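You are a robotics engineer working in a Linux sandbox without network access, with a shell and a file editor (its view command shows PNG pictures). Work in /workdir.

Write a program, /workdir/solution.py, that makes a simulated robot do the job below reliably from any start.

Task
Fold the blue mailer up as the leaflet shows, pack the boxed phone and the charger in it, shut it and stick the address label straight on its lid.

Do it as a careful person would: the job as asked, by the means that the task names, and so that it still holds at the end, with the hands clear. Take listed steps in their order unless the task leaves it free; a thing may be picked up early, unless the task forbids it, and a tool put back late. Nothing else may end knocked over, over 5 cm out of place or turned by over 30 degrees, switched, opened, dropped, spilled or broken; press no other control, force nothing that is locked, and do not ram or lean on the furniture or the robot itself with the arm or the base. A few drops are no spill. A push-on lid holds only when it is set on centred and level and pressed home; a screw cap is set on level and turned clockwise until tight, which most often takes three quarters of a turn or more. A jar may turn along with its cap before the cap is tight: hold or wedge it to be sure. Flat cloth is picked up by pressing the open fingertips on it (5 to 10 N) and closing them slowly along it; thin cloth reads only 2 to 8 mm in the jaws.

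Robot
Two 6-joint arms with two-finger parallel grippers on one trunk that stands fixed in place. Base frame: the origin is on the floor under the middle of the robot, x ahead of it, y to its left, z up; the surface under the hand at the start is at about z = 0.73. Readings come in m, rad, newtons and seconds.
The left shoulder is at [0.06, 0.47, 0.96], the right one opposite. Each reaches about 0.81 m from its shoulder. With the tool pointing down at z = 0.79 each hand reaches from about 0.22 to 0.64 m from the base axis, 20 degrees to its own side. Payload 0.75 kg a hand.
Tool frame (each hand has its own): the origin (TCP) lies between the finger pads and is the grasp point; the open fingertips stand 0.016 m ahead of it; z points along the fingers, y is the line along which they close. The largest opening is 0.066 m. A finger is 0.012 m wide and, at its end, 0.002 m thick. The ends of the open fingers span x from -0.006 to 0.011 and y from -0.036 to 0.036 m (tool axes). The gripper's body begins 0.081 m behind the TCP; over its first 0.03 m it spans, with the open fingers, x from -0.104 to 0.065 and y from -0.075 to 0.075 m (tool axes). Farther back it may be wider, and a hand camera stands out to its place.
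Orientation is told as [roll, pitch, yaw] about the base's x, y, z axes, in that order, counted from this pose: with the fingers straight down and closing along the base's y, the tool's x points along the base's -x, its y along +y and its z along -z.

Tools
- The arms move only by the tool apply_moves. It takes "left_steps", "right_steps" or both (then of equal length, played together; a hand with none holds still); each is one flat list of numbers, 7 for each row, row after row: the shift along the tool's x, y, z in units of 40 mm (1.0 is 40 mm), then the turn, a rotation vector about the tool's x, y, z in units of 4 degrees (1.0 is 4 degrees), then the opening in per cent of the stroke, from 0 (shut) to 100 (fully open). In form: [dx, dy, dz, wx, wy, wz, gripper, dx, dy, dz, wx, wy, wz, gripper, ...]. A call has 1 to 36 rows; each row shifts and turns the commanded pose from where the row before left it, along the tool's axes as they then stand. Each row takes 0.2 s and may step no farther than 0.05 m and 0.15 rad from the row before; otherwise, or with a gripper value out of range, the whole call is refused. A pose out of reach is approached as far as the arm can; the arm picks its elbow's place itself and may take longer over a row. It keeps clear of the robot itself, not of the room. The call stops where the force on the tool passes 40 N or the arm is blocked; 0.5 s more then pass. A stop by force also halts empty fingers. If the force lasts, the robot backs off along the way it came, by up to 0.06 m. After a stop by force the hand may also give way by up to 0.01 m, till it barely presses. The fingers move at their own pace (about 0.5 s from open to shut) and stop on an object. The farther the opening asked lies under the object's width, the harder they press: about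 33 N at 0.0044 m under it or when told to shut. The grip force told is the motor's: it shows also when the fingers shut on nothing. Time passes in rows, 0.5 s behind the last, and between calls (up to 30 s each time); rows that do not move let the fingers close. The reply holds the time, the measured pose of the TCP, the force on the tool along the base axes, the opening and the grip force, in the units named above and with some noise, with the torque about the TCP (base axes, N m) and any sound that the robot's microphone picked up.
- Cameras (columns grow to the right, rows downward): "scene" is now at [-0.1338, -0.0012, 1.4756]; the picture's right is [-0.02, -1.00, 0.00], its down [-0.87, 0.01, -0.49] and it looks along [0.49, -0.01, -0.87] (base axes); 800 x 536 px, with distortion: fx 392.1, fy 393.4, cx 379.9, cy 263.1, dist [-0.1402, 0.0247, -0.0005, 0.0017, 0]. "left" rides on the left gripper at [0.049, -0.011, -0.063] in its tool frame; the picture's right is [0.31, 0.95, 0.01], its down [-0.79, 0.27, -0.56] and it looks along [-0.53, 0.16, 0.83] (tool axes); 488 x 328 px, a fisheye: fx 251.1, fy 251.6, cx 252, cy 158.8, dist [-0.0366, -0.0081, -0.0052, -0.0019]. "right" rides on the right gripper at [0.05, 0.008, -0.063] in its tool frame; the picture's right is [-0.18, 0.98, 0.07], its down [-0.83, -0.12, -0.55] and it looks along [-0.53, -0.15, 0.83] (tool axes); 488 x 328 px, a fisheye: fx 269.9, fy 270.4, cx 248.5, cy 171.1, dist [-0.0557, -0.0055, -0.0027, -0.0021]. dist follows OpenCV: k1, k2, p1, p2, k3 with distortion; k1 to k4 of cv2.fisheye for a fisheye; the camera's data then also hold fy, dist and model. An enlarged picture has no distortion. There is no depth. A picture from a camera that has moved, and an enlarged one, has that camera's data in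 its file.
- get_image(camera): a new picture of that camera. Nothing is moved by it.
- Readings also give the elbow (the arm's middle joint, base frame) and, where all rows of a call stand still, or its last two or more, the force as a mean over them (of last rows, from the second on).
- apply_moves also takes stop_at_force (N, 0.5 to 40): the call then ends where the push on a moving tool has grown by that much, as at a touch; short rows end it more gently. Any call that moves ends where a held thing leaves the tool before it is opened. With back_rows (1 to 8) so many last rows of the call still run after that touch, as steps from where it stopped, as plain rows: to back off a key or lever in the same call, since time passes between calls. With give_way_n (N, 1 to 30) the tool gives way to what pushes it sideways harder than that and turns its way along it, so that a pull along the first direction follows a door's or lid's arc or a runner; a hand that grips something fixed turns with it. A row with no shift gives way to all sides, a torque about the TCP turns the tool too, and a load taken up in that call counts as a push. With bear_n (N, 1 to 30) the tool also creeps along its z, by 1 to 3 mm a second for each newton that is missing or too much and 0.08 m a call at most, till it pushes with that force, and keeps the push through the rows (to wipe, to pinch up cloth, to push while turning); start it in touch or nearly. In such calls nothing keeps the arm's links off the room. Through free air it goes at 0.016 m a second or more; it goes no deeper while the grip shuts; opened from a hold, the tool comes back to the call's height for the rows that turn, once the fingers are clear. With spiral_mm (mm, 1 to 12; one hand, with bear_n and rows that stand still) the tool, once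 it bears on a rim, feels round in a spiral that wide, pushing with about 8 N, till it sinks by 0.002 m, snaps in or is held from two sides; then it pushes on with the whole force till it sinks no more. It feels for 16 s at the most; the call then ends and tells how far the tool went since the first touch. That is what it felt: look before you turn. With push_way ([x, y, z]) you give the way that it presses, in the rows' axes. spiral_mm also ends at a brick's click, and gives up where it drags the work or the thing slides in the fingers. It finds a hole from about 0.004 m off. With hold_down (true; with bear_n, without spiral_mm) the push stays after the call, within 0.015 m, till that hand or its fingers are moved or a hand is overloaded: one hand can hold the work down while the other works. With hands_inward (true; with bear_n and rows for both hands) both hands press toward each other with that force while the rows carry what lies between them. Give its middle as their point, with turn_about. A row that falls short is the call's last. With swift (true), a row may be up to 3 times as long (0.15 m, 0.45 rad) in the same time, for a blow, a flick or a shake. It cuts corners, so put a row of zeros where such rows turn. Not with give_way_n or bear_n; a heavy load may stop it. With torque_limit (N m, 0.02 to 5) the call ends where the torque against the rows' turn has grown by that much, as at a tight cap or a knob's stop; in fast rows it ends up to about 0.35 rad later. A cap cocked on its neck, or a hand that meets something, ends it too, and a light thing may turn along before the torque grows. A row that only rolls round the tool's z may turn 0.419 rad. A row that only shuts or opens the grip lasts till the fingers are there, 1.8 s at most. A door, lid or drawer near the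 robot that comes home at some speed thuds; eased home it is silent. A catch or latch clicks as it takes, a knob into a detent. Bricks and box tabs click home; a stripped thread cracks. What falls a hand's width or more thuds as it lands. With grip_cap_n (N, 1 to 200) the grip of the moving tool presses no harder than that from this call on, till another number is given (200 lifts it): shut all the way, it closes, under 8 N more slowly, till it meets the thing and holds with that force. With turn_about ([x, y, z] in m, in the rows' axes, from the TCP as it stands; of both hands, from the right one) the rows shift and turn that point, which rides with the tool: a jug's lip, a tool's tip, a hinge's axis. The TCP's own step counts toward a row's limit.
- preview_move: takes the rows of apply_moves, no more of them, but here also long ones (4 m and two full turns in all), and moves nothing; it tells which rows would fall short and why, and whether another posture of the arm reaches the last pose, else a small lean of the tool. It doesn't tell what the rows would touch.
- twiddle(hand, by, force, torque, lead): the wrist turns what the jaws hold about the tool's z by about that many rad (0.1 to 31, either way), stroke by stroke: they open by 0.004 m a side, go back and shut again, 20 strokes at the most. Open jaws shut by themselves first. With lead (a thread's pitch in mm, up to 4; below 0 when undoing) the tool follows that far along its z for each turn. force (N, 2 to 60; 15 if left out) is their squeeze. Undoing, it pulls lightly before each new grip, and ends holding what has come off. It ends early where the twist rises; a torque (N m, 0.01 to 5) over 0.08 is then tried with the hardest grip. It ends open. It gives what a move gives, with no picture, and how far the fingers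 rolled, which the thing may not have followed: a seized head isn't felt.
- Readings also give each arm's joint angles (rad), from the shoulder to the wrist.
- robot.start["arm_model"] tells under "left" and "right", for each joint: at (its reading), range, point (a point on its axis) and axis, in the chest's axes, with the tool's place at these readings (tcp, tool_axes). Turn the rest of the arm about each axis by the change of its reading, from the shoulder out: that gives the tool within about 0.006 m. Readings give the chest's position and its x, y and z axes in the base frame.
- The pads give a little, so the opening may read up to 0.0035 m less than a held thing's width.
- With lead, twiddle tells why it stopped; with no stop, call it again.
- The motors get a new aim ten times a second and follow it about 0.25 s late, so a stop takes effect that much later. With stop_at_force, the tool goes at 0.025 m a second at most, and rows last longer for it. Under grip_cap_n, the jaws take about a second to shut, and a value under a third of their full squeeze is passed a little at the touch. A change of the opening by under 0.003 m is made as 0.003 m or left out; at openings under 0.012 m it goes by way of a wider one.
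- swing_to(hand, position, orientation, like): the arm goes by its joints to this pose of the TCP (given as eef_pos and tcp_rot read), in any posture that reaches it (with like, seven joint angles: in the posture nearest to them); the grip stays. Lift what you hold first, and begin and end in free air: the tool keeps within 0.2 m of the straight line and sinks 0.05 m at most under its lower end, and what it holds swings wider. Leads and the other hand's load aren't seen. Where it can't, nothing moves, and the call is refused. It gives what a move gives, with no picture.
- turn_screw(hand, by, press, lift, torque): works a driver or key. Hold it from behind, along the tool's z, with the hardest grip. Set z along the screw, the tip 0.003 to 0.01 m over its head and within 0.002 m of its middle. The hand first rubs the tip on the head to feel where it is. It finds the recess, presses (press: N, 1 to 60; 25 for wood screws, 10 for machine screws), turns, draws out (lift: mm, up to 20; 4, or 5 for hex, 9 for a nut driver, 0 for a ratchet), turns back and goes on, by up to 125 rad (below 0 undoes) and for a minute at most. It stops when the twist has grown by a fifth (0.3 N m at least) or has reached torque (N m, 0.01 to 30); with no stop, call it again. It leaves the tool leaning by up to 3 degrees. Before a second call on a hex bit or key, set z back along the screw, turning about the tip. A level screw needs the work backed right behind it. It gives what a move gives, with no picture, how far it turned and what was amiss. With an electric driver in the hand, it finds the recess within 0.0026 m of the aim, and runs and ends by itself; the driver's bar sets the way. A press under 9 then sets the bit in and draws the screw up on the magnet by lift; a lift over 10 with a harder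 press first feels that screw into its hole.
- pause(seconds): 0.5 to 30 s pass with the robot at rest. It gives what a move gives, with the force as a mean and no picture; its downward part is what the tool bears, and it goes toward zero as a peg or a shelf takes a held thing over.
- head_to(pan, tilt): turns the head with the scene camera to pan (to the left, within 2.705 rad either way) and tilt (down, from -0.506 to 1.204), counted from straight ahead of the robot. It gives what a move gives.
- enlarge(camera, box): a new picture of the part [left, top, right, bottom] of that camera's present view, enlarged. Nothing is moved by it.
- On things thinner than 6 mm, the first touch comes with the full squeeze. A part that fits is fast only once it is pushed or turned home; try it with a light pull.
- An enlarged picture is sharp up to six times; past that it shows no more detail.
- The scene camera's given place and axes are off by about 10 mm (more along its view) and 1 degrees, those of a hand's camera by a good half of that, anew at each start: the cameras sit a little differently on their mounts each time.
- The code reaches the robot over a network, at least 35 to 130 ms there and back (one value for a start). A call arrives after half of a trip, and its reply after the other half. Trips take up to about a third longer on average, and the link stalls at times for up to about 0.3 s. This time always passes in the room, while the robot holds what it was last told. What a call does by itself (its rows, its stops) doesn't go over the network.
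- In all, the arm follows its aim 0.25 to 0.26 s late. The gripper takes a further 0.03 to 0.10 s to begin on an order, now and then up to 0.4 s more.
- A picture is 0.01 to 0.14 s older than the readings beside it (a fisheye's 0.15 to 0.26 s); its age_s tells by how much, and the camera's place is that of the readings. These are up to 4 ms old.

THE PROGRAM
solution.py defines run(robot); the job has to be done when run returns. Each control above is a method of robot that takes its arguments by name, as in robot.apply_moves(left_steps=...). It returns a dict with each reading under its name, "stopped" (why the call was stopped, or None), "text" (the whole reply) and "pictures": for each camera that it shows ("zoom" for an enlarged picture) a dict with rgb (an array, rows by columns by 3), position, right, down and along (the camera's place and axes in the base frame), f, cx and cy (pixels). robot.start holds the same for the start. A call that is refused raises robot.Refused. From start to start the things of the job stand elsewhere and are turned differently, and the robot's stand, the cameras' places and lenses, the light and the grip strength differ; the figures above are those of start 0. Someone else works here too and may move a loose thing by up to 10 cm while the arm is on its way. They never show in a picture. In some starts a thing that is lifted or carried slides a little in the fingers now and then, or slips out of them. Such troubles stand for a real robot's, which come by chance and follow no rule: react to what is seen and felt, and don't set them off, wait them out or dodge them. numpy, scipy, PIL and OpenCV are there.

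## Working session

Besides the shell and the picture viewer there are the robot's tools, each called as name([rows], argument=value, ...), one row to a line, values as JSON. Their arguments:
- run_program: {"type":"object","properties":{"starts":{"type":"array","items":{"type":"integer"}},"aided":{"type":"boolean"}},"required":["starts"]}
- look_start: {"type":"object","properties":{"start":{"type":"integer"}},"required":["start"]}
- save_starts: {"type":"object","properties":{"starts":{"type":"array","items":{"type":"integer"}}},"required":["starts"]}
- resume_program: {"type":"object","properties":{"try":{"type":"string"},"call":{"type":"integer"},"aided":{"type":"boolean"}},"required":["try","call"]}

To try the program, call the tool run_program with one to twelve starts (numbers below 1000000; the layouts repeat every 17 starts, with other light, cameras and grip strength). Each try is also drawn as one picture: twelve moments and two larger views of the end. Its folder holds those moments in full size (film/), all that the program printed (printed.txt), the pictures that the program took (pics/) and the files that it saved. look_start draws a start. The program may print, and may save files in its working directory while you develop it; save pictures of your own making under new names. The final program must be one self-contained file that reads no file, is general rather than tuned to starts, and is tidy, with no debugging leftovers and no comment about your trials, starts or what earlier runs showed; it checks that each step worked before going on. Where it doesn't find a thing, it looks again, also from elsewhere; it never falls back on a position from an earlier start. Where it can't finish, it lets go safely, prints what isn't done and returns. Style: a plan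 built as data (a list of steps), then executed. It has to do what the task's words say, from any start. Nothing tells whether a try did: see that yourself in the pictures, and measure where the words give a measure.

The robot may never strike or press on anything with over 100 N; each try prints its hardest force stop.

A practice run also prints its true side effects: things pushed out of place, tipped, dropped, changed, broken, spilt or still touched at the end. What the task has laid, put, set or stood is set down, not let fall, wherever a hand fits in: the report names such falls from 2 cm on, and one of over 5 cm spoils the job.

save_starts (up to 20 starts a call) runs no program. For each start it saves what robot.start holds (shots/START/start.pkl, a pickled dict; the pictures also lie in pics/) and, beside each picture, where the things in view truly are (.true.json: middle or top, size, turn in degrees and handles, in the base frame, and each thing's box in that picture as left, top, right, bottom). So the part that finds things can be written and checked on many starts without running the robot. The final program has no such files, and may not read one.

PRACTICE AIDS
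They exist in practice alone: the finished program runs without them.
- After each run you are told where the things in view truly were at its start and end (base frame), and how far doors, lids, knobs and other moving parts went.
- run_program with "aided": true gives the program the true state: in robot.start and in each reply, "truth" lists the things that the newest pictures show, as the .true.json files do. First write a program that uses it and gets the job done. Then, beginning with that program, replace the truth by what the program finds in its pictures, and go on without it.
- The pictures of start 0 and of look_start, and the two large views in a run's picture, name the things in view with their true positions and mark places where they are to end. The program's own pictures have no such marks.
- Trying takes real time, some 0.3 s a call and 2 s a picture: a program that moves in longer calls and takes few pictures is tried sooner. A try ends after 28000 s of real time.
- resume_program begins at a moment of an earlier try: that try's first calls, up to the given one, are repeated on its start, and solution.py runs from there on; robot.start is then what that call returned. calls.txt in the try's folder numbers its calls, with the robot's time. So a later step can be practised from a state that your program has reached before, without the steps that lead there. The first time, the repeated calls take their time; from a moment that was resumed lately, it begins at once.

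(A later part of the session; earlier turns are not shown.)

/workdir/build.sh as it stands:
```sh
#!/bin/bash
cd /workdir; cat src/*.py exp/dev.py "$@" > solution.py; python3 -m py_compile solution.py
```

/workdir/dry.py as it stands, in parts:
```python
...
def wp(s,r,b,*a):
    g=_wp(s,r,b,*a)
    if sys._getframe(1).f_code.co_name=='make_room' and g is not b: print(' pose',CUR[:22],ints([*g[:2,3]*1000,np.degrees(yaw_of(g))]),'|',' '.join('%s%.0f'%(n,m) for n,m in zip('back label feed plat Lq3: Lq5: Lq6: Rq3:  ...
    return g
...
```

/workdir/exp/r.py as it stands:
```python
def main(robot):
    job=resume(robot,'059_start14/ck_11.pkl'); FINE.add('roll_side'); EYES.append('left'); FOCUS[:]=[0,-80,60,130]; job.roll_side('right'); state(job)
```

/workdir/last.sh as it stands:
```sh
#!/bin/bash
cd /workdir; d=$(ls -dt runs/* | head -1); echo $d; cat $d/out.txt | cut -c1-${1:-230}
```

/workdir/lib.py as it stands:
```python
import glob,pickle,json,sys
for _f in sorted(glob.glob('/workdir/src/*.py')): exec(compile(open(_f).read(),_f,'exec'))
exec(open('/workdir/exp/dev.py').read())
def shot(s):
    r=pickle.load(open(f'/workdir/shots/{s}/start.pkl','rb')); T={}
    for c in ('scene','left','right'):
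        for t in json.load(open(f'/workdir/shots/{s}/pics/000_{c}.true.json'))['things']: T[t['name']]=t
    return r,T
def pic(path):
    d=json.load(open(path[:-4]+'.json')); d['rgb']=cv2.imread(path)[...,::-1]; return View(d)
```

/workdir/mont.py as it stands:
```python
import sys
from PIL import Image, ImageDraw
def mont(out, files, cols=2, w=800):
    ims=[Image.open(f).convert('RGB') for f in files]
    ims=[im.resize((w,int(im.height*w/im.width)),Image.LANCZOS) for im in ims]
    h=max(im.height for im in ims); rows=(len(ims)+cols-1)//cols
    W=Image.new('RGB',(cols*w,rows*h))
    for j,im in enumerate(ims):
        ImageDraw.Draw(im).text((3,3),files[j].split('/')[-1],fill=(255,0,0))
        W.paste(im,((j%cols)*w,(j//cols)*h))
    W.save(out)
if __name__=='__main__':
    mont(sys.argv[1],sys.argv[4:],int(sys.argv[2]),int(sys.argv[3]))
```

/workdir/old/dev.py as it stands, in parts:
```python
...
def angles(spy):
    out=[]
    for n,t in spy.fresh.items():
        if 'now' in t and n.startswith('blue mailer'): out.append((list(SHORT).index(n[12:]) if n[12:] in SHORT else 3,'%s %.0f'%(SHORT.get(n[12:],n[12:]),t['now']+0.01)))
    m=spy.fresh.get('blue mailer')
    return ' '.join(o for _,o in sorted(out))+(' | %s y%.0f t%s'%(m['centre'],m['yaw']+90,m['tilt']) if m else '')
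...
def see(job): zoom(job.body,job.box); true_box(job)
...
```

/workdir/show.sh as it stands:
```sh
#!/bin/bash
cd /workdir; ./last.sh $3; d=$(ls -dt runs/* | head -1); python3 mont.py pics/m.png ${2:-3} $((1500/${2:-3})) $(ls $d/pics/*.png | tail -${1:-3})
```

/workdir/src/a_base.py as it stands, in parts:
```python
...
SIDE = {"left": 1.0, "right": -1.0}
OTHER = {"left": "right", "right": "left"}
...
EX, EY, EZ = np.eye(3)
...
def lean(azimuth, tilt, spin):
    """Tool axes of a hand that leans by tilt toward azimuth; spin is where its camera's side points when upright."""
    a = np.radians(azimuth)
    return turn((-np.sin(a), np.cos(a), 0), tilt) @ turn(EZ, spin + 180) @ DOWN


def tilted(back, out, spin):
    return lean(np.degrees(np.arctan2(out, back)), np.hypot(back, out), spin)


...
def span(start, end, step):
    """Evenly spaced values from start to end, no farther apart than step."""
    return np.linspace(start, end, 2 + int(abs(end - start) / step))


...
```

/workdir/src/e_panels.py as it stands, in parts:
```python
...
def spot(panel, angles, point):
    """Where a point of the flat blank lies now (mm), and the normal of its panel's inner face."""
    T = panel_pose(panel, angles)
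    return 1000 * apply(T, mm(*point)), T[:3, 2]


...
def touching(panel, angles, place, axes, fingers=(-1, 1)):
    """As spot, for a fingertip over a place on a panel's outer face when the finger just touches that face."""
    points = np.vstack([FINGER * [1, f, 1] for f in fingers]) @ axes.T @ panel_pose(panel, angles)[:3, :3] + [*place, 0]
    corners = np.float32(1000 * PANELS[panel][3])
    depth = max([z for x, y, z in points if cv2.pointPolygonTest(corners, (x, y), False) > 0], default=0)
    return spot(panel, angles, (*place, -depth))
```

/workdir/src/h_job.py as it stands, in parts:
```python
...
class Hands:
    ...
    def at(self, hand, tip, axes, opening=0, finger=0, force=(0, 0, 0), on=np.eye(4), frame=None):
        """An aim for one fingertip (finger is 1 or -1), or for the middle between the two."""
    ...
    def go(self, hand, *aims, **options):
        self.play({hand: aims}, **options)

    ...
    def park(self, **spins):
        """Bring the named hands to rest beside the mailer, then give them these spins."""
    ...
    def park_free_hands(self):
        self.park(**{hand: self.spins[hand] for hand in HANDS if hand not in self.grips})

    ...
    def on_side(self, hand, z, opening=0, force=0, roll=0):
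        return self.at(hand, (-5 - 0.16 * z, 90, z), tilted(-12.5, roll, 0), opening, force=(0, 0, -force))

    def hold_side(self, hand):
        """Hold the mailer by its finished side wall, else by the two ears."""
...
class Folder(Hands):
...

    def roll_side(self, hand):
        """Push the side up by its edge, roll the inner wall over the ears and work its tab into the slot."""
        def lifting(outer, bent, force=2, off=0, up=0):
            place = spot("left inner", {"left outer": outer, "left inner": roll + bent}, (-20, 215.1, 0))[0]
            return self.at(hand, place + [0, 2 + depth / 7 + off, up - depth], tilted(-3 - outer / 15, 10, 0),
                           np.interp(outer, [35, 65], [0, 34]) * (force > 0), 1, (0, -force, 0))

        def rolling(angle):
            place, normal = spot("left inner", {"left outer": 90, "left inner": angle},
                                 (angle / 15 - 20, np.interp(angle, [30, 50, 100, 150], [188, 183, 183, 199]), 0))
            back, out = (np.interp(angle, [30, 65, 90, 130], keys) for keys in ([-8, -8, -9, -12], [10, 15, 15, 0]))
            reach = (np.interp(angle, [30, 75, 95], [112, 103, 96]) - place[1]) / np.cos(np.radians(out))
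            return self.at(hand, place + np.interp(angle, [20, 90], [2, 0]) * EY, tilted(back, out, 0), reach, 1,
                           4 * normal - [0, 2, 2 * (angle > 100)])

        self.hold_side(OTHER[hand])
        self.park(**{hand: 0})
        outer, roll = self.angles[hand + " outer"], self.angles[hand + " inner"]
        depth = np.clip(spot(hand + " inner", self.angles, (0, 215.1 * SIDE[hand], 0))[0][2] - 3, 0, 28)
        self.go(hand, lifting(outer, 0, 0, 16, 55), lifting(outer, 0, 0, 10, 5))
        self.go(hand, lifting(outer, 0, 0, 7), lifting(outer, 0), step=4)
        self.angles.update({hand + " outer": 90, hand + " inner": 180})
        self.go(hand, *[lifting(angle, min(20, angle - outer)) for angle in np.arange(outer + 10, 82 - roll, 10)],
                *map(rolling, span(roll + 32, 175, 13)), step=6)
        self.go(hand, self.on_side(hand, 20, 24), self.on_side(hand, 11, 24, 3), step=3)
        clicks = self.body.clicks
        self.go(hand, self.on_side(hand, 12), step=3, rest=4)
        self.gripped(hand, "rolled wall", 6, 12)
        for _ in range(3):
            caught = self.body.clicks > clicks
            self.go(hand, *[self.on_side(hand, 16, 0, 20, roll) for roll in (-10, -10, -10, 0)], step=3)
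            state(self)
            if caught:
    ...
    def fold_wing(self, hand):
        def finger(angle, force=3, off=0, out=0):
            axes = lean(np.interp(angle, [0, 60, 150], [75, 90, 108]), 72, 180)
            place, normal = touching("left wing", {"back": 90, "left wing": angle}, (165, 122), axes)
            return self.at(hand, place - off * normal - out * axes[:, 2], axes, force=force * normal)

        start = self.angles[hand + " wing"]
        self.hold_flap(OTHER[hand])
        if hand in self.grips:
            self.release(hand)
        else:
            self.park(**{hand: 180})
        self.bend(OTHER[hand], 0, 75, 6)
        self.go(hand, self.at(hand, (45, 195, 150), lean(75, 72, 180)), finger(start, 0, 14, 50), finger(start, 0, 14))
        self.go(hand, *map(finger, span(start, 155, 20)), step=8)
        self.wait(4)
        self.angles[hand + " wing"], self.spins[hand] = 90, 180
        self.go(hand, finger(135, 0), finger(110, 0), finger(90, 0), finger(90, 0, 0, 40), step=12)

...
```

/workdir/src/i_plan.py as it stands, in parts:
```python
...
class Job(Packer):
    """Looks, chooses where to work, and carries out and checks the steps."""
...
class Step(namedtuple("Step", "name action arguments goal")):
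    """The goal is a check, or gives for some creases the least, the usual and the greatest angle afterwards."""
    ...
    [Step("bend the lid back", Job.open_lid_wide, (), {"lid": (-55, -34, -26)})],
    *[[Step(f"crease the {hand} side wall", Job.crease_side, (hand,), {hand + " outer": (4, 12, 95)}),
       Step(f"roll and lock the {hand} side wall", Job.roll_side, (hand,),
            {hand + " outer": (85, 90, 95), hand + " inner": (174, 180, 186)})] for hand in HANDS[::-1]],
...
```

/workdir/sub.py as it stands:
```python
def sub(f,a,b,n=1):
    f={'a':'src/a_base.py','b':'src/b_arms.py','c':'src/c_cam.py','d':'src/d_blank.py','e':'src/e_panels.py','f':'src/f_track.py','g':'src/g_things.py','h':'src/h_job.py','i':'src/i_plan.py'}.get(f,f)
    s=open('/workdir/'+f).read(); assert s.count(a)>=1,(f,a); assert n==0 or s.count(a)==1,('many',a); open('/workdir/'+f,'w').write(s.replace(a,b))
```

resume_program(try="059_start14", call=246, aided=true)

```text
start 14: the program ran to its end; ended at 726 s after 61 calls; force stops 1, the hardest at 52 N; side effects: post box is still touched; post box left back ear is still touched; post box right inner is still touched; picture: runs/060_start14/film.png
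truly, at the start (base frame, m): blue mailer middle [0.358, 0.063, 0.735], turned -126.0 degrees; boxed phone middle [0.635, 0.186, 0.742], turned -1.0 degrees; blue mailer inside top [0.361, 0.06, 0.737], turned -126.0 degrees; charger middle [0.524, 0.381, 0.742], turned 104.0 degrees; address label middle [0.478, -0.389, 0.809], turned -79.0 degrees; blue mailer front wall middle [0.293, 0.11, 0.735], turned to 0.0 degrees (shut 90.0, open 0.0); blue mailer right outer wall middle [0.285, -0.037, 0.735], turned to -0.0 degrees (shut 90.0, open 0.0); blue mailer left front ear middle [0.36, 0.201, 0.735], turned to -0.0 degrees (shut 90.0, open 0.0); blue mailer right wall top middle [0.266, -0.063, 0.735], turned to -0.0 degrees (shut 90.0, open 0.0); blue mailer right inner wall middle [0.247, -0.089, 0.735], turned to -0.0 degrees (shut 90.0, open 0.0); blue mailer right back ear middle [0.356, -0.075, 0.735], turned to 0.0 degrees (shut 90.0, open 0.0); blue mailer right front ear middle [0.227, 0.019, 0.735], turned to -0.0 degrees (shut 90.0, open 0.0); blue mailer left outer wall middle [0.43, 0.162, 0.735], turned to -0.0 degrees (shut 90.0, open 0.0); blue mailer left wall top middle [0.45, 0.189, 0.735], turned to -0.0 degrees (shut 90.0, open 0.0); blue mailer left inner wall middle [0.469, 0.215, 0.735], turned to -0.0 degrees (shut 90.0, open 0.0); blue mailer back wall middle [0.423, 0.015, 0.735], turned to -0.0 degrees (shut 90.0, open 0.0)
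truly, at the end (base frame, m): blue mailer middle [0.358, 0.045, 0.735], turned -97.0 degrees; boxed phone middle [0.579, 0.278, 0.742], turned -1.0 degrees; blue mailer inside top [0.362, 0.045, 0.737], turned -97.0 degrees; charger middle [0.524, 0.381, 0.742], turned 104.0 degrees; blue mailer left back ear middle [0.397, 0.131, 0.764], turned to 89.6 degrees (shut 90.0, open 0.0); blue mailer right inner wall middle [0.35, -0.026, 0.794], turned to 11.4 degrees (shut 90.0, open 0.0); blue mailer left outer wall middle [0.372, 0.167, 0.736], turned to 0.2 degrees (shut 90.0, open 0.0); blue mailer left front ear middle [0.336, 0.138, 0.766], turned to 91.0 degrees (shut 90.0, open 0.0); blue mailer right wall top middle [0.346, -0.057, 0.793], turned to 92.9 degrees (shut 90.0, open 0.0); blue mailer right front ear middle [0.31, -0.022, 0.765], turned to 140.5 degrees (shut 90.0, open 0.0); blue mailer right outer wall middle [0.347, -0.054, 0.764], turned to 76.8 degrees (shut 90.0, open 0.0); blue mailer left wall top middle [0.376, 0.2, 0.736], turned to 0.2 degrees (shut 90.0, open 0.0); blue mailer right back ear middle [0.377, -0.048, 0.764], turned to 88.4 degrees (shut 90.0, open 0.0); blue mailer front wall middle [0.304, 0.051, 0.764], turned to 84.0 degrees (shut 90.0, open 0.0); blue mailer left inner wall middle [0.379, 0.232, 0.736], turned to -0.0 degrees (shut 90.0, open 0.0); blue mailer back wall middle [0.409, 0.039, 0.765], turned to 89.7 degrees (shut 90.0, open 0.0)
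truly, parts that move: blue mailer front wall turns from 90 (shut) to 0 (open) degrees: 0 at the start, 0 to 131.7 on the way, 84 at the end; blue mailer right outer wall turns from 90 (shut) to 0 (open) degrees: -0 at the start, -0 to 77.3 on the way, 76.8 at the end; blue mailer left front ear turns from 90 (shut) to 0 (open) degrees: -0 at the start, -0 to 166.9 on the way, 91 at the end; blue mailer right wall top turns from 90 (shut) to 0 (open) degrees: -0 at the start, -0 to 98.1 on the way, 92.9 at the end; blue mailer right inner wall turns from 90 (shut) to 0 (open) degrees: -0 at the start, -0 to 24.1 on the way, 11.4 at the end; blue mailer right back ear turns from 90 (shut) to 0 (open) degrees: 0 at the start, -1.2 to 144.7 on the way, 88.4 at the end; blue mailer right front ear turns from 90 (shut) to 0 (open) degrees: -0 at the start, -0 to 172 on the way, 140.5 at the end; blue mailer left outer wall turns from 90 (shut) to 0 (open) degrees: -0 at the start, -0 to 1.6 on the way, 0.2 at the end
```

```bash
cd /workdir && ./show.sh 12 4 150 | head -50
```

```text
runs/060_start14
#249 _trace R[-22 -234 59] e[-2 0 1] F[1 2 3] g0.0 |
#252 _trace R[-24 -231 8] e[-4 -3 0] F[-1 -2 3] g0.0 |
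#255 _trace R[-24 -229 1] e[-4 -4 -2] F[-3 -3 2] g0.0 |
#258 _trace R[-24 -220 4] e[-4 -2 1] F[-2 -3 1] g0.0 |
#261 _trace R[-22 -210 32] e[-2 -3 -1] F[0 -2 -4] g0.0 | ro16
#264 _trace R[-22 -195 58] e[-2 -6 -1] F[1 -5 -1] g0.0 | ro18 rt14 ri13
#267 _trace R[-22 -177 75] e[-2 -3 2] F[1 -3 -1] g6.4 | ro21 rt24 ri22
#270 _trace R[-22 -159 88] e[-2 -2 3] F[0 -3 -2] g17.6 | ro29 rt29
#273 _trace R[-23 -140 93] e[-3 -2 -1] F[-2 -5 1] g29.2 | ro35 rt37 ri24
#276 _trace R[-23 -119 99] e[-3 -2 0] F[0 -3 2] g35.2 | ro45 rt41
#279 _trace R[-23 -77 91] e[-6 1 1] F[-2 -6 1] g35.2 | F78 rbe87 ro61 rt58
#282 _trace R[-22 -71 87] e[-5 3 2] F[-1 1 3] g38.0 | ro63 rt64
#285 _trace R[-21 -68 79] e[-5 2 1] F[-1 0 3] g38.0 | rt72
#288 _trace R[-20 -66 73] e[-5 0 0] F[-1 0 4] g38.0 | ro61 rt79
#291 _trace R[-19 -67 69] e[-5 -3 2] F[-3 -9 10] g38.4 | rfe89 rt92 ri15
#294 _trace R[-20 -61 68] e[-6 2 8] F[-6 -8 14] g35.2 | rfe110 ro68 rt94 ri10
#297 _trace R[-19 -57 66] e[-7 3 13] F[-7 -8 19] g35.6 | rfe117 ro70 rt97 ri7
#300 _trace R[-19 -53 64] e[-7 7 20] F[-8 -8 22] g35.6 | F82 rfe127 ro73 ri5
#303 _trace R[-19 -52 63] e[-8 9 27] F[-10 -11 28] g35.6 | rfe131 rbe95
#306 _trace R[-19 -53 62] e[-9 12 35] F[-13 -10 34] g32.0 | F85 rfe141 rbe107 ro77
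   STOP 307 stopped in row 1 (right hand): the force on the tool passed its limit at 52 N (the readings are from after the stop); the commanded pose i
#307 _trace R[-18 -58 63] e[-9 15 40] F[-1 -2 5] g32.4 | rbe88 rt93 ri11
Traceback (most recent call last):
  File "solution.py", line 1644, in run
    try: main(Spy(robot))
         ~~~~^^^^^^^^^^^^
  File "solution.py", line 1685, in main
    job=resume(robot,'059_start14/ck_11.pkl'); FINE.add('roll_side'); EYES.append('left'); FOCUS[:]=[0,-80,60,130]; job.roll_side('right'); state(job)
                                                                                                                    ~~~~~~~~~~~~~^^^^^^^^^
  File "solution.py", line 1067, in roll_side
    self.go(hand, *[lifting(angle, min(20, angle - outer)) for angle in np.arange(outer + 10, 82 - roll, 10)],
    ~~~~~~~^^^^^^^^^^^^^^^^^^^^^^^^^^^^^^^^^^^^^^^^^^^^^^^^^^^^^^^^^^^^^^^^^^^^^^^^^^^^^^^^^^^^^^^^^^^^^^^^^^^
  File "solution.py", line 721, in go
    self.play({hand: aims}, **options)
    ~~~~~~~~~^^^^^^^^^^^^^^^^^^^^^^^^^
  File "solution.py", line 1611, in _trace
    for a in path: _trace(self,{h:[a]},step,**o)
                   ~~~~~~^^^^^^^^^^^^^^^^^^^^^^^
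  File "solution.py", line 1614, in _trace
    _play(self,paths,step,**o)
    ~~~~~^^^^^^^^^^^^^^^^^^^^^
  File "solution.py", line 718, in play
    self.body.move(paths, step=step / 1000, **options)
    ~~~~~~~~~~~~~~^^^^^^^^^^^^^^^^^^^^^^^^^^^^^^^^^^^^
  File "solution.py", line 367, in move
    raise Trouble(stopped.split(";")[0])
<run_path>.Trouble: stopped in row 1 (right hand): the force on the tool passed its limit at 52 N (the readings are from after the stop)
```

```bash
cd /workdir && ls runs/060_start14/pics | tr '\n' ' '; python3 mont.py pics/m.png 4 400 $(ls runs/060_start14/pics/*.png | sed -n '19,22p;27,30p')
```

```text
294_zoom.json 294_zoom.png 296_zoom.json 296_zoom.png 297_left.json 297_left.png 299_zoom.json 299_zoom.png 300_left.json 300_left.png 302_zoom.json 302_zoom.png 303_left.json 303_left.png 305_zoom.json 305_zoom.png 306_left.json 306_left.png 308_zoom.json 308_zoom.png 309_left.json 309_left.png 311_zoom.json 311_zoom.png 312_left.json 312_left.png 314_zoom.json 314_zoom.png 315_left.json 315_left.png 317_zoom.json 317_zoom.png 318_left.json 318_left.png 320_zoom.json 320_zoom.png 321_left.json 321_left.png 323_zoom.json 323_zoom.png 324_left.json 324_left.png 326_zoom.json 326_zoom.png 327_left.json 327_left.png 329_zoom.json 329_zoom.png 330_left.json 330_left.png 332_zoom.json 332_zoom.png 333_left.json 333_left.png 335_zoom.json 335_zoom.png 336_left.json 336_left.png 338_zoom.json 338_zoom.png 339_left.json 339_left.png 341_zoom.json 341_zoom.png 342_left.json 342_left.png 344_zoom.json 344_zoom.png 345_left.json 345_left.png 347_zoom.json 347_zoom.png 348_left.json 348_left.png 350_zoom.json 350_zoom.png 351_left.json 351_left.png 354_zoom.json 354_zoom.png 355_left.json 355_left.png 
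```

View /workdir/pics/m.png

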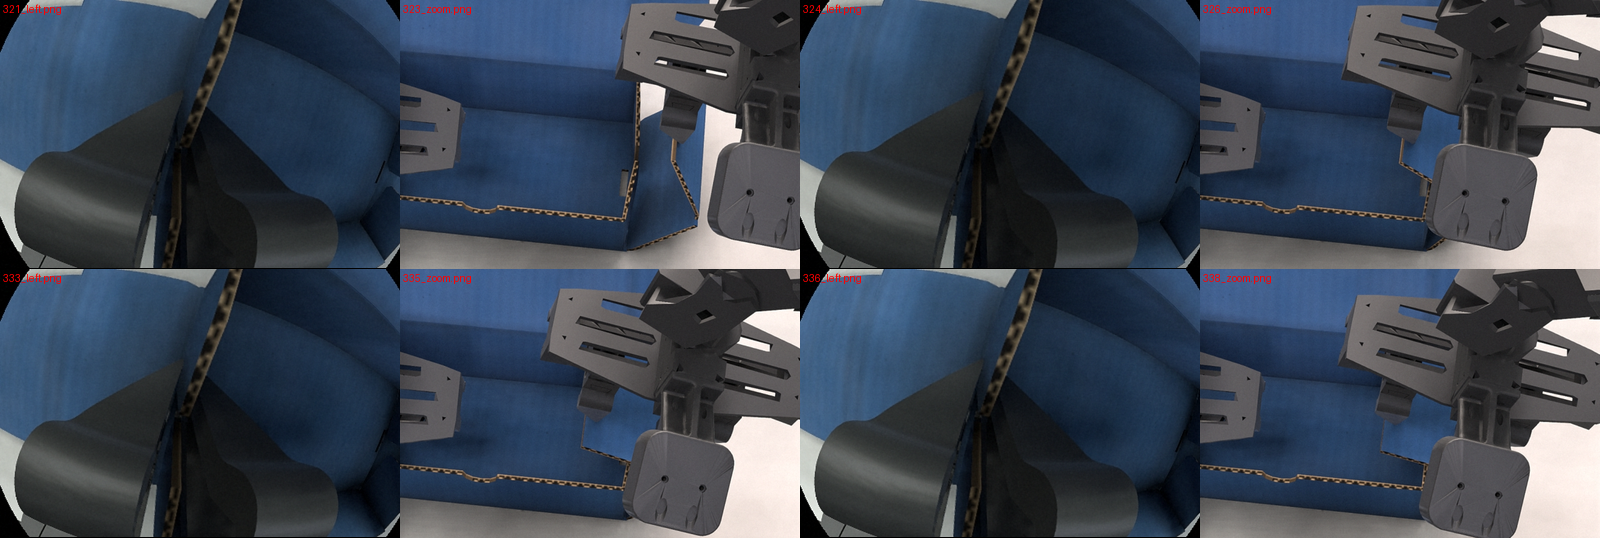

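```bash
cd /workdir && ./ed <<'EOF'
s=open('src/h_job.py').read()
a=s.index('        def lifting(outer, bent'); b=s.index('        def rolling(angle)')
s=s[:a]+'''        def lifting(outer, depth, force=2, off=0):
            place = spot("left inner", {"left outer": outer, "left inner": roll}, (-20, 215.1, 0))[0]
            out = np.interp(outer, [15, 60], [10, 20])
            return self.at(hand, place + [0, 2 + depth * (18 - out) / 57 + off, -depth], tilted(-3, out, 0), 0, 1,
                           (0, -force, 0))

'''+s[b:]
a=s.index('        depth = np.clip(spot(hand'); b=s.index('        self.go(hand, self.on_side(hand, 20, 24)')
s=s[:a]+'''        depth = np.clip(spot(hand + " inner", self.angles, (0, 215.1 * SIDE[hand], 0))[0][2] - 3, 0, 42)
        self.go(hand, lifting(outer, depth - 55, 0, 24), lifting(outer, depth - 5, 0, 10))
        self.go(hand, lifting(outer, depth, 0, 7), lifting(outer, depth), step=4)
        if depth < 35:
            self.go(hand, *[lifting(angle, depth) for angle in span(outer, 58, 10)], step=6, rest=5)
            outer = 23
            self.go(hand, lifting(42, depth, 0), lifting(30, depth, 0, 4), lifting(outer, depth, 0, 7),
                    lifting(outer, 42, 0, 7), step=8)
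        self.angles.update({hand + " outer": 90, hand + " inner": 180})
        self.go(hand, *[lifting(angle, 42) for angle in span(outer, 82 - roll / 2, 10)],
                *map(rolling, span(roll + 25, 175, 13)), step=6)
'''+s[b:]
open('src/h_job.py','w').write(s)
sub('h','np.interp(angle, [30, 50, 100, 150], [188, 183, 183, 199])','np.interp(angle, [25, 50, 100, 150], [177, 181, 183, 199])')
sub('h','([-8, -8, -9, -12], [10, 15, 15, 0])','([-3, -3, -6, -12], [20, 22, 18, 0])')
EOF
./build.sh exp/truth.py exp/r.py;  python3 dry.py 5 v | sed -n '/crease the right/,/crease the left/p'
```

```text
crease the right side wall 532
 pose crease the right side  355 104 -4 | label12 feed11 plat12 Rq5:14
  hold_front<move_mailer:88 l fing -0(lf2/left front ear)
  clamp_ears<hold_side:116 l body 2(lroot1/front)
  clamp_ears<hold_side:117 l body -0(lroot1/front)
  clamp_ears<hold_side:122 l body -0(lroot1/front)
  clamp_ears<hold_side:123 l fing -2(lf2/left front ear) body -2(lroot2/left front ear)
  crease_side<carry_out:353 l body -2(lroot2/left front ear)
  crease_side<carry_out:354 l body 6(lroot1/left front ear)
  let_go<crease_side:47 r fing -1(rf1/right outer)
  crease_side<carry_out:356 l body -2(lroot2/left front ear)
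roll and lock the right side wall 620
  roll_side<carry_out:388 r body 3(rroot2/front)
  roll_side<carry_out:390 r body 2(rroot1/right top)
  roll_side<carry_out:394 r body 3(rroot1/right top)
  roll_side<carry_out:394 r body 3(rroot2/front)
  roll_side<carry_out:394 r body 3(rroot2/front)
  release<roll_side:53 r body 6(rroot1/right top)
crease the left side wall 663
```

resume_program(try="059_start14", call=246, aided=true)

```text
start 14: the program ran to its end; ended at 782 s after 165 calls; force stops 0; side effects: post box is still touched; post box left back ear is still touched; picture: runs/061_start14/film.png
truly, at the start (base frame, m): blue mailer middle [0.358, 0.063, 0.735], turned -126.0 degrees; boxed phone middle [0.635, 0.186, 0.742], turned -1.0 degrees; blue mailer inside top [0.361, 0.06, 0.737], turned -126.0 degrees; charger middle [0.524, 0.381, 0.742], turned 104.0 degrees; address label middle [0.478, -0.389, 0.809], turned -79.0 degrees; blue mailer front wall middle [0.293, 0.11, 0.735], turned to 0.0 degrees (shut 90.0, open 0.0); blue mailer right outer wall middle [0.285, -0.037, 0.735], turned to -0.0 degrees (shut 90.0, open 0.0); blue mailer left front ear middle [0.36, 0.201, 0.735], turned to -0.0 degrees (shut 90.0, open 0.0); blue mailer right wall top middle [0.266, -0.063, 0.735], turned to -0.0 degrees (shut 90.0, open 0.0); blue mailer right inner wall middle [0.247, -0.089, 0.735], turned to -0.0 degrees (shut 90.0, open 0.0); blue mailer right back ear middle [0.356, -0.075, 0.735], turned to 0.0 degrees (shut 90.0, open 0.0); blue mailer right front ear middle [0.227, 0.019, 0.735], turned to -0.0 degrees (shut 90.0, open 0.0); blue mailer left outer wall middle [0.43, 0.162, 0.735], turned to -0.0 degrees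 (shut 90.0, open 0.0); blue mailer left wall top middle [0.45, 0.189, 0.735], turned to -0.0 degrees (shut 90.0, open 0.0); blue mailer left inner wall middle [0.469, 0.215, 0.735], turned to -0.0 degrees (shut 90.0, open 0.0); blue mailer back wall middle [0.423, 0.015, 0.735], turned to -0.0 degrees (shut 90.0, open 0.0)
truly, at the end (base frame, m): blue mailer middle [0.356, 0.043, 0.735], turned -97.0 degrees; boxed phone middle [0.579, 0.278, 0.742], turned -1.0 degrees; blue mailer inside top [0.36, 0.042, 0.737], turned -97.0 degrees; charger middle [0.524, 0.381, 0.742], turned 104.0 degrees; blue mailer left back ear middle [0.396, 0.129, 0.764], turned to 89.4 degrees (shut 90.0, open 0.0); blue mailer left outer wall middle [0.371, 0.165, 0.736], turned to 0.8 degrees (shut 90.0, open 0.0); blue mailer left front ear middle [0.332, 0.136, 0.767], turned to 90.9 degrees (shut 90.0, open 0.0); blue mailer right inner wall middle [0.343, -0.059, 0.798], turned to 73.4 degrees (shut 90.0, open 0.0); blue mailer left wall top middle [0.375, 0.198, 0.736], turned to 0.2 degrees (shut 90.0, open 0.0); blue mailer right front ear middle [0.31, -0.043, 0.768], turned to 88.0 degrees (shut 90.0, open 0.0); blue mailer right wall top middle [0.34, -0.086, 0.786], turned to 36.5 degrees (shut 90.0, open 0.0); blue mailer right outer wall middle [0.342, -0.068, 0.759], turned to 51.9 degrees (shut 90.0, open 0.0); blue mailer right back ear middle [0.373, -0.051, 0.764], turned to 86.1 degrees (shut 90.0, open 0.0); blue mailer left inner wall middle [0.379, 0.229, 0.737], turned to -0.0 degrees (shut 90.0, open 0.0); blue mailer back wall middle [0.407, 0.037, 0.765], turned to 89.7 degrees (shut 90.0, open 0.0); blue mailer front wall middle [0.299, 0.05, 0.764],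 turned to 78.3 degrees (shut 90.0, open 0.0)
truly, parts that move: blue mailer front wall turns from 90 (shut) to 0 (open) degrees: 0 at the start, 0 to 80.3 on the way, 78.3 at the end; blue mailer right outer wall turns from 90 (shut) to 0 (open) degrees: -0 at the start, -0 to 90.6 on the way, 51.9 at the end; blue mailer left front ear turns from 90 (shut) to 0 (open) degrees: -0 at the start, -0 to 91 on the way, 90.9 at the end; blue mailer right wall top turns from 90 (shut) to 0 (open) degrees: -0 at the start, -0 to 64.7 on the way, 36.5 at the end; blue mailer right inner wall turns from 90 (shut) to 0 (open) degrees: -0 at the start, -0 to 129.9 on the way, 73.4 at the end; blue mailer right back ear turns from 90 (shut) to 0 (open) degrees: 0 at the start, 0 to 90.7 on the way, 86.1 at the end; blue mailer right front ear turns from 90 (shut) to 0 (open) degrees: -0 at the start, -0 to 99.8 on the way, 88 at the end; blue mailer left outer wall turns from 90 (shut) to 0 (open) degrees: -0 at the start, -0 to 0.9 on the way, 0.8 at the end
```

```bash
cd /workdir && ./last.sh 150 | awk -F'|' '$2!="" || !/^#/'
```

```text
runs/061_start14
#294 _trace R[-26 -210 20] e[-6 -10 -5] F[-3 -12 0] g0.0 | ro17
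#297 _trace R[-26 -190 42] e[-6 -4 0] F[-1 -3 -2] g0.0 | ro9 rt19 ri27
#300 _trace R[-25 -172 55] e[-5 -2 0] F[-1 -2 -1] g0.0 | ro14 ri40
#303 _trace R[-25 -153 68] e[-5 -2 1] F[-3 -5 0] g0.0 | F78 ro23 rt20 ri46
#306 _trace R[-24 -136 75] e[-4 -3 0] F[-3 -7 2] g0.0 | ro37 ri44
#309 _trace R[-24 -116 80] e[-4 -4 1] F[-3 -6 3] g0.0 | rbe86 ro50 rt22 ri47
#312 _trace R[-24 -85 86] e[-6 1 2] F[-2 -5 3] g28.8 | rbe88 ro73 ri44
#315 _trace R[-24 -80 85] e[-7 0 2] F[-2 -4 4] g34.0 | rfe86 ro77
#318 _trace R[-24 -74 81] e[-7 0 0] F[-3 -4 4] g37.2 | ri51
#321 _trace R[-24 -70 76] e[-8 0 -1] F[-2 -2 3] g40.0 | ro81 ri57
#324 _trace R[-22 -69 69] e[-7 -2 -2] F[-4 -5 4] g40.0 | rt24 ri70
#327 _trace R[-21 -67 63] e[-7 -3 -3] F[-3 -5 4] g37.2 | rfe87 ri83
#330 _trace R[-20 -67 55] e[-7 -4 -4] F[-3 -5 4] g34.4 | rfe90 ro83 ri98
#333 _trace R[-19 -61 51] e[-7 -1 0] F[-3 -4 8] g34.4 | rfe100 ro89 rt20 ri105
#336 _trace R[-17 -65 39] e[-5 -5 -4] F[-3 -4 3] g34.4 | rfe89 ri124
#339 _trace R[-15 -66 32] e[-4 -4 -3] F[-1 -4 2] g34.4 | rbe90 ro90 rt23 ri130
#342 _trace R[-14 -66 27] e[-4 -1 1] F[-3 3 5] g32.0 | rt27
#345 _trace R[-13 -72 24] e[-4 1 1] F[3 11 -2] g23.6 | rt38 ri127
#348 _trace R[-13 -79 21] e[-4 2 0] F[2 13 -4] g15.6 | rt50 ri125
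#351 _trace R[-11 -89 22] e[-3 1 2] F[2 7 -4] g24.8 | rt48 ri122
#354 _trace R[-10 -90 12] e[-3 0 1] F[-1 0 4] g24.8 | rt51
#357 _trace R[-11 -89 13] e[-4 1 1] F[2 8 0] g8.0 | rt58 box(357 43 736 y-7 t1)
#360 _trace R[-13 -90 11] e[-6 0 -5] F[0 -3 14] g10.8 | lbe89 rt61 ri119
     F80 B90 lfe91 lbe89 lo1 lt0 li-0 rfe90 rbe90 ro90 rt60 ri119
#376 _trace R[-13 -90 9] e[-6 0 -7] F[-2 -4 13] g11.2 | rt63 ri117
#385 _trace R[-13 -89 8] e[-6 1 -8] F[3 15 7] g8.0 | F80 rt61 ri118
     F80 B90 lfe91 lbe89 lo1 lt0 li-0 rfe90 rbe90 ro90 rt61 ri118
#392 _trace R[-14 -90 9] e[-6 0 -7] F[-2 -3 10] g11.2 | rt64 ri116
#395 _trace R[-14 -90 8] e[-7 0 -8] F[-3 -1 11] g11.6 | box(355 43 735 y-7 t0)
#401 _trace R[-14 -89 7] e[-7 1 -9] F[4 16 7] g8.0 | rt63 ri117
     F80 B90 lfe91 lbe89 lo1 lt0 li-0 rfe90 rbe90 ro90 rt62 ri117
#406 release R[-10 -89 18] e[-1 1 2] F[1 4 -3] g24.0 | rt55 box(356 43 737 y-7 t1)
#407 release R[-27 -89 86] e[-2 1 2] F[2 4 -2] g24.0 | F78 rbe86 ro52 rt37 ri73
     F78 B90 lfe91 lbe89 lo1 lt0 li-0 rfe88 rbe86 ro52 rt36 ri73
```

```bash
cd /workdir && ./last.sh 150 | head -18; for r in 059_start8 059_start13; do grep -A5 "STEP 1[13]" runs/$r/out.txt | cut -c1-150; done; grep _trace runs/057_start8/out.txt | head -12
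```

```text
runs/061_start14
#249 _trace R[-22 -234 59] e[-2 0 1] F[1 1 3] g0.0 |
#252 _trace R[-25 -231 8] e[-5 -4 0] F[-2 -4 3] g0.0 |
#255 _trace R[-24 -229 2] e[-4 -4 -1] F[-2 -3 2] g0.0 |
#258 _trace R[-24 -220 4] e[-4 -2 1] F[-2 -4 2] g0.0 |
#261 _trace R[-24 -220 4] e[-4 -2 1] F[-2 -3 1] g0.0 |
#264 _trace R[-24 -214 23] e[-4 -2 1] F[0 -1 -4] g0.0 |
#267 _trace R[-23 -204 41] e[-3 -1 0] F[0 -1 -4] g0.0 |
#270 _trace R[-25 -192 57] e[-5 -1 0] F[0 0 -4] g0.0 |
#273 _trace R[-25 -178 71] e[-5 -1 0] F[0 1 -4] g0.0 |
#276 _trace R[-25 -160 84] e[-5 -1 0] F[1 1 -3] g0.0 |
#279 _trace R[-21 -189 63] e[-1 -2 1] F[-1 1 0] g0.0 |
#282 _trace R[-22 -207 42] e[-2 -1 1] F[0 1 2] g0.0 |
#285 _trace R[-21 -219 29] e[-1 -2 1] F[0 0 3] g0.0 |
#288 _trace R[-22 -221 8] e[-2 -2 1] F[-1 0 2] g0.0 |
#291 _trace R[-25 -215 7] e[-5 -3 0] F[-2 -4 2] g0.0 |
#294 _trace R[-26 -210 20] e[-6 -10 -5] F[-3 -12 0] g0.0 | ro17
#297 _trace R[-26 -190 42] e[-6 -4 0] F[-1 -3 -2] g0.0 | ro9 rt19 ri27
STEP 11 roll and lock the right side wall call 250 t 672
#251 roll_side R[-21 -230 9] e[-1 -2 1] F[-2 -3 3] g0.0 |
#252 roll_side R[-19 -219 4] e[1 -1 1] F[-2 -3 2] g0.0 |
#254 roll_side R[-12 -78 25] e[-3 4 5] F[-1 7 2] g17.6 | rfe89 rbe89 ro89 rt86 ri79
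#255 roll_side R[-8 -85 17] e[-1 5 6] F[-1 0 6] g24.1 | rt88 ri76
#256 roll_side R[-6 -88 18] e[1 2 6] F[-2 -5 -1] g8.3 | rt69 ri111 box(391 52 730 y-9 t1)
--
STEP 13 roll and lock the left side wall call 286 t 744
#287 roll_side L[-20 225 9] e[0 -3 1] F[-2 2 2] g0.0 |
#288 roll_side L[-20 217 4] e[0 -1 1] F[-4 6 1] g0.0 |
#290 roll_side L[-10 76 27] e[-2 -5 6] F[0 -6 4] g18.7 | lo89 lt93 li70
#291 roll_side L[-7 82 18] e[0 -8 7] F[-3 0 7] g24.5 | lt94 li67
#292 roll_side L[-4 87 18] e[3 -3 6] F[2 -2 -3] g8.3 | lt70 li110 box(393 -27 728 y-1 t0)
STEP 11 roll and lock the right side wall call 298 t 789
#299 roll_side R[-20 -230 8] e[0 -2 0] F[-3 -4 3] g0.0 |
#300 roll_side R[-20 -224 1] e[0 -6 -2] F[-3 -12 4] g0.0 |
#302 roll_side R[-9 -79 26] e[-1 3 5] F[-2 3 5] g19.0 | ro89 rt89 ri75
#303 roll_side R[-7 -86 17] e[0 4 6] F[-1 -1 5] g25.2 |
#304 roll_side R[-4 -90 16] e[3 0 4] F[0 0 0] g8.2 | rt69 ri112 box(389 59 721 y-6 t0)
--
STEP 13 roll and lock the left side wall call 334 t 863
#335 roll_side L[-19 229 6] e[1 1 -2] F[-2 3 3] g0.0 |
#336 roll_side L[-19 219 2] e[1 1 -1] F[-3 6 2] g0.0 | lt1
#338 roll_side L[-11 75 24] e[-3 -6 3] F[-2 -8 4] g17.3 | lfe89 lo89 lt82 li86
#339 roll_side L[-7 83 13] e[0 -7 2] F[-2 0 5] g24.1 |
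#340 roll_side L[-5 85 13] e[2 -5 1] F[-1 -2 -3] g8.2 | B88 lt69 li111 box(391 -24 722 y-1 t0)
#200 _trace R[-17 -233 58] e[3 1 0] F[1 1 2] g0.0 |
#203 _trace R[-18 -227 8] e[2 1 0] F[-2 -3 1] g0.0 |
#206 _trace R[-19 -225 2] e[1 0 -1] F[-2 -1 3] g0.0 |
#209 _trace R[-19 -220 2] e[1 -2 -1] F[-2 -9 2] g0.0 |
#212 _trace R[-19 -209 32] e[1 -2 -1] F[-1 -6 -1] g0.0 | B93 ro20 rt6 ri5
#215 _trace R[-18 -189 59] e[2 0 0] F[-1 -2 -3] g0.0 | ro29 rt14 ri12
#218 _trace R[-19 -174 73] e[1 -1 0] F[1 -2 -3] g7.6 | ro36 rt17 ri14
#221 _trace R[-19 -155 86] e[1 1 1] F[1 -2 -3] g19.1 | ro48
#224 _trace R[-18 -139 93] e[2 -2 0] F[-4 -11 3] g29.5 | ro55
#227 _trace R[-13 -126 99] e[7 -9 1] F[-3 -14 5] g32.4 | L-15 ro57 rt19 ri16 rw38 box(378 60 730 y-2 t1)
#230 _trace R[-15 -79 95] e[3 0 3] F[-3 -13 7] g34.2 | L-7 ro91 rt12 ri4 rw145 box(378 60 728 y-2 t0)
#233 _trace R[-16 -69 90] e[1 5 5] F[0 0 6] g37.1 | rt23 ri15 rw170
```

```bash
cd /workdir && ./ed <<'EOF'
s=open('src/h_job.py').read()
a=s.index('    def roll_side(self'); b=s.index('        def rolling(angle)')
s=s[:a]+'''    def raise_side(self, hand):
        """Scoop up the side's lifted edge with the lower of the open fingers."""
        def scoop(angle, reach, up=0):
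            place = spot("left outer", {"left outer": angle}, (-20, 215.1 - reach, 0))[0]
            return self.at(hand, place + up * EZ, lean(86, np.interp(angle, [10, 60], [42, 28]), 0), 66, -1)

        self.hold_side(OTHER[hand])
        self.park(**{hand: 0})
        self.go(hand, scoop(0, -10, 70), scoop(0, -8, 14))
        self.go(hand, scoop(0, -3, 4), scoop(2, 12), step=5)
        self.angles[hand + " outer"] = 36
        self.go(hand, *[scoop(angle, 16) for angle in span(15, 82, 15)], step=10, rest=8)
        self.go(hand, scoop(65, 16), scoop(48, 14), scoop(32, 10), scoop(30, -14), scoop(30, -14, 45), step=12)

    def roll_side(self, hand):
        """Push the outer wall upright, roll the inner wall over the ears and work its tab into the slot."""
        def pushing(outer, force=2, off=0, up=0):
            axes = tilted(0, np.interp(outer + roll, [55, 85], [30, 20]), 0)
            place, _ = touching("left inner", {"left outer": outer, "left inner": roll}, (-20, 171), axes)
            return self.at(hand, place + off * EY - up * axes[:, 2], axes, 0, 1, (0, -force, 0))

'''+s[b:]
a=s.index('        depth = np.clip(spot(hand'); b=s.index('        self.go(hand, self.on_side(hand, 20, 24)')
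s=s[:a]+'''        self.go(hand, pushing(outer, 0, 16, 70), pushing(outer, 0, 14), step=20)
        self.angles.update({hand + " outer": 90, hand + " inner": 180})
        self.go(hand, *map(pushing, span(outer, 85, 12)), *map(rolling, span(roll + 25, 175, 13)), step=6)
'''+s[b:]
open('src/h_job.py','w').write(s)
sub('i','''{hand + " outer": (4, 12, 95)}),
''','''{hand + " outer": (6, 11, 95)}),
       Step(f"raise the {hand} side wall", Job.raise_side, (hand,), {hand + " outer": (28, 38, 95)}),
''')
sub('exp/r.py',"FINE.add('roll_side');","FINE.update(['roll_side','raise_side']); FOCUS[:]=[0,-120,60,160]; job.raise_side('right'); job.park_free_hands(); job.see('right outer');")
EOF
./build.sh exp/truth.py exp/r.py;  sed -i "s/Lq3: Lq5: Lq6: Rq3:/Lq2: Lq3: Lq5: Lq6: Rq2: Rq3:/" dry.py; python3 dry.py 5 v | sed -n '/crease the right/,/crease the left/p' | grep -v "clamp_ears\|crease_side"
```

```text
crease the right side wall 532
 pose crease the right side  350 86 -4 | label7 feed8 plat7 Rq5:13 Rq6:-15
  hold_front<move_mailer:88 l fing -0(lf2/left front ear)
raise the right side wall 620
 pose raise the right side w 344 15 -5 | label4 feed11 plat2 Rq6:-8
  release<park:53 l body -2(lroot2/left front ear)
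  hold_front<move_mailer:88 l fing -0(lf2/left front ear)
  raise_side<carry_out:366 r plat 7(rd405)
  raise_side<carry_out:367 r plat 7(rd405)
raise the right side wall: the right hand can't reach [ 0.3 -0.1  0.8] [0.7 0.3 2.2 1.  0.5 3.1]
  release<stand_clear:53 l body -2(lroot2/left front ear)
  release<stand_clear:54 l plat 4(ld405)
roll and lock the right side wall 723
 pose roll and lock the righ 354 25 -5 | label-1 feed11 plat11 Rq6:2
  hold_front<move_mailer:88 l fing -0(lf2/left front ear)
  roll_side<carry_out:392 r  q46 2.99
  roll_side<carry_out:393 r body 3(rroot2/front)
  roll_side<carry_out:395 r body 2(rroot1/right top)
  roll_side<carry_out:399 r body 3(rroot1/right top)
  roll_side<carry_out:399 r body 3(rroot2/front)
  roll_side<carry_out:399 r body 3(rroot2/front)
  release<roll_side:53 r body 6(rroot1/right top)
crease the left side wall 844
```

resume_program(try="059_start14", call=246, aided=true)

```text
start 14: the program ran to its end; ended at 744 s after 27 calls; force stops 0; side effects: post box is still touched; post box left front ear is still touched; post box left back ear is still touched; post box right inner is still touched; picture: runs/062_start14/film.png
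truly, at the start (base frame, m): blue mailer middle [0.358, 0.063, 0.735], turned -126.0 degrees; boxed phone middle [0.635, 0.186, 0.742], turned -1.0 degrees; blue mailer inside top [0.361, 0.06, 0.737], turned -126.0 degrees; charger middle [0.524, 0.381, 0.742], turned 104.0 degrees; address label middle [0.478, -0.389, 0.809], turned -79.0 degrees; blue mailer front wall middle [0.293, 0.11, 0.735], turned to 0.0 degrees (shut 90.0, open 0.0); blue mailer right outer wall middle [0.285, -0.037, 0.735], turned to -0.0 degrees (shut 90.0, open 0.0); blue mailer left front ear middle [0.36, 0.201, 0.735], turned to -0.0 degrees (shut 90.0, open 0.0); blue mailer right wall top middle [0.266, -0.063, 0.735], turned to -0.0 degrees (shut 90.0, open 0.0); blue mailer right inner wall middle [0.247, -0.089, 0.735], turned to -0.0 degrees (shut 90.0, open 0.0); blue mailer right back ear middle [0.356, -0.075, 0.735], turned to 0.0 degrees (shut 90.0, open 0.0); blue mailer right front ear middle [0.227, 0.019, 0.735], turned to -0.0 degrees (shut 90.0, open 0.0); blue mailer left outer wall middle [0.43, 0.162, 0.735], turned to -0.0 degrees (shut 90.0, open 0.0); blue mailer left wall top middle [0.45, 0.189, 0.735], turned to -0.0 degrees (shut 90.0, open 0.0); blue mailer left inner wall middle [0.469, 0.215, 0.735], turned to -0.0 degrees (shut 90.0, open 0.0); blue mailer back wall middle [0.423, 0.015, 0.735], turned to -0.0 degrees (shut 90.0, open 0.0)
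truly, at the end (base frame, m): blue mailer middle [0.354, 0.048, 0.737], turned -101.0 degrees; boxed phone middle [0.579, 0.278, 0.742], turned -1.0 degrees; blue mailer inside top [0.358, 0.048, 0.739], turned -101.0 degrees; charger middle [0.524, 0.381, 0.742], turned 104.0 degrees; address label middle [0.478, -0.389, 0.809], turned -79.0 degrees; blue mailer left back ear middle [0.4, 0.13, 0.765], turned to 91.5 degrees (shut 90.0, open 0.0); blue mailer right inner wall middle [0.325, -0.115, 0.796], turned to 13.3 degrees (shut 90.0, open 0.0); blue mailer left outer wall middle [0.376, 0.169, 0.738], turned to 0.9 degrees (shut 90.0, open 0.0); blue mailer left front ear middle [0.337, 0.143, 0.771], turned to 91.0 degrees (shut 90.0, open 0.0); blue mailer right wall top middle [0.328, -0.096, 0.771], turned to 8.3 degrees (shut 90.0, open 0.0); blue mailer left wall top middle [0.382, 0.202, 0.738], turned to 0.2 degrees (shut 90.0, open 0.0); blue mailer right outer wall middle [0.332, -0.068, 0.753], turned to 31.5 degrees (shut 90.0, open 0.0); blue mailer left inner wall middle [0.388, 0.233, 0.739], turned to -0.0 degrees (shut 90.0, open 0.0); blue mailer back wall middle [0.406, 0.039, 0.765], turned to 88.8 degrees (shut 90.0, open 0.0); blue mailer right lid wing middle [0.416, -0.069, 0.836], turned to 8.6 degrees (shut 90.0, open 0.0); blue mailer front wall middle [0.298, 0.059, 0.768], turned to 78.1 degrees (shut 90.0, open 0.0)
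truly, parts that move: blue mailer front wall turns from 90 (shut) to 0 (open) degrees: 0 at the start, 0 to 78.1 on the way, 78.1 at the end; blue mailer right outer wall turns from 90 (shut) to 0 (open) degrees: -0 at the start, -0 to 71.6 on the way, 31.5 at the end; blue mailer left front ear turns from 90 (shut) to 0 (open) degrees: -0 at the start, -0 to 91 on the way, 91 at the end; blue mailer right wall top turns from 90 (shut) to 0 (open) degrees: -0 at the start, -0 to 13.6 on the way, 8.3 at the end; blue mailer right inner wall turns from 90 (shut) to 0 (open) degrees: -0 at the start, -0 to 13.7 on the way, 13.3 at the end; blue mailer right back ear turns from 90 (shut) to 0 (open) degrees: 0 at the start, 0 to 0 on the way, 0 at the end; blue mailer right front ear turns from 90 (shut) to 0 (open) degrees: -0 at the start, -0 to 84.2 on the way, 84.2 at the end; blue mailer left outer wall turns from 90 (shut) to 0 (open) degrees: -0 at the start, -0 to 0.9 on the way, 0.9 at the end
```

```bash
cd /workdir && ./last.sh 150 | awk -F'|' '$2!="" || !/^#/'
```

```text
runs/062_start14
#257 _trace R[-23 -199 26] e[-3 -3 -1] F[1 -1 -4] g65.2 | ro17
#259 _trace R[-23 -190 49] e[-3 -3 -1] F[1 0 -3] g65.2 | ro25 rt4 ri3
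#262 _trace R[-22 -176 71] e[-2 -2 0] F[4 1 -4] g65.2 | ro33 rt8 ri8 box(354 46 736 y-9 t0)
#264 _trace R[-23 -160 85] e[-3 -5 -2] F[-2 -4 0] g65.2 | F78 ro44
#266 _trace R[-22 -137 96] e[-2 -4 -3] F[-2 -5 0] g65.2 | ro58
#268 _trace R[-21 -114 104] e[-1 -5 -2] F[-2 -5 1] g65.2 | ro72
#270 _trace R[-22 -141 97] e[-2 -1 0] F[3 6 -2] g65.2 | ro59 rt4 ri4
#272 _trace R[-21 -168 81] e[-1 -2 0] F[2 3 -2] g65.2 | ro45 rt3
   STOP 273 stopped in row 15 (right hand): the arm was blocked; the commanded pose is now the measured one
#273 _trace R[-32 -177 71] e[-12 12 12] F[-3 -2 0] g65.6 | L-37 ro31 rt9 ri14 box(353 48 738 y-11 t2)
Traceback (most recent call last):
  File "solution.py", line 1656, in run
    try: main(Spy(robot))
         ~~~~^^^^^^^^^^^^
  File "solution.py", line 1697, in main
    job=resume(robot,'059_start14/ck_11.pkl'); FINE.update(['roll_side','raise_side']); FOCUS[:]=[0,-120,60,160]; job.raise_side('right'); job.park_fr
                                                                                                                  ~~~~~~~~~~~~~~^^^^^^^^^
  File "solution.py", line 1057, in raise_side
    self.go(hand, scoop(65, 16), scoop(48, 14), scoop(32, 10), scoop(30, -14), scoop(30, -14, 45), step=12)
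    ~~~~~~~^^^^^^^^^^^^^^^^^^^^^^^^^^^^^^^^^^^^^^^^^^^^^^^^^^^^^^^^^^^^^^^^^^^^^^^^^^^^^^^^^^^^^^^^^^^^^^^^
  File "solution.py", line 721, in go
    self.play({hand: aims}, **options)
    ~~~~~~~~~^^^^^^^^^^^^^^^^^^^^^^^^^
  File "solution.py", line 1623, in _trace
    for a in path: _trace(self,{h:[a]},step,**o)
                   ~~~~~~^^^^^^^^^^^^^^^^^^^^^^^
  File "solution.py", line 1626, in _trace
    _play(self,paths,step,**o)
    ~~~~~^^^^^^^^^^^^^^^^^^^^^
  File "solution.py", line 718, in play
    self.body.move(paths, step=step / 1000, **options)
    ~~~~~~~~~~~~~~^^^^^^^^^^^^^^^^^^^^^^^^^^^^^^^^^^^^
  File "solution.py", line 367, in move
    raise Trouble(stopped.split(";")[0])
<run_path>.Trouble: stopped in row 15 (right hand): the arm was blocked
```

```bash
cd /workdir && ./ed <<'EOF'
sub('h','[42, 28]), 0), 66, -1)','[42, 28]), 180), 66, 1)')
sub('h','''        self.park(**{hand: 0})
        self.go(hand, scoop(0, -10, 70)''','''        self.park(**{hand: 180})
        self.go(hand, scoop(0, -10, 70)''')
sub('h','''            axes = tilted(0, np.interp(outer + roll, [55, 85], [30, 20]), 0)
''','''            out = np.interp(outer + roll, [55, 85], [28, 20])
            axes = tilted(0, out, 2 * out - 36)
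''')
sub('exp/r.py',"FINE.update(['roll_side','raise_side'])","FINE.update(['roll_side'])")
EOF
./build.sh exp/truth.py exp/r.py; python3 dry.py 5 v | sed -n '/crease the right/,/crease the left/p' | grep -v "clamp_ears\|crease_side"
```

```text
crease the right side wall 532
 pose crease the right side  341 36 -5 | label1 feed1 plat1 Rq5:10 Rq6:1
  hold_front<move_mailer:88 l fing -0(lf2/left front ear)
  move_mailer<make_room:186 l body 8(lroot2/front)
raise the right side wall 621
  raise_side<carry_out:367 r address label 6(rd405)
roll and lock the right side wall 644
  roll_side<carry_out:391 r plat 3(rd405) q46 2.99
roll and lock the right side wall: the right hand can't reach [ 0.3 -0.2  0.8] [0.8 0.5 2.2 1.3 0.3 3.1]
  release<stand_clear:53 l body -2(lroot2/left front ear)
  release<stand_clear:54 l plat 2(ld405)
  release<stand_clear:53 r plat 6(rd405) q46 2.99
  release<stand_clear:54 r plat 4(rd405)
crease the left side wall 681
```

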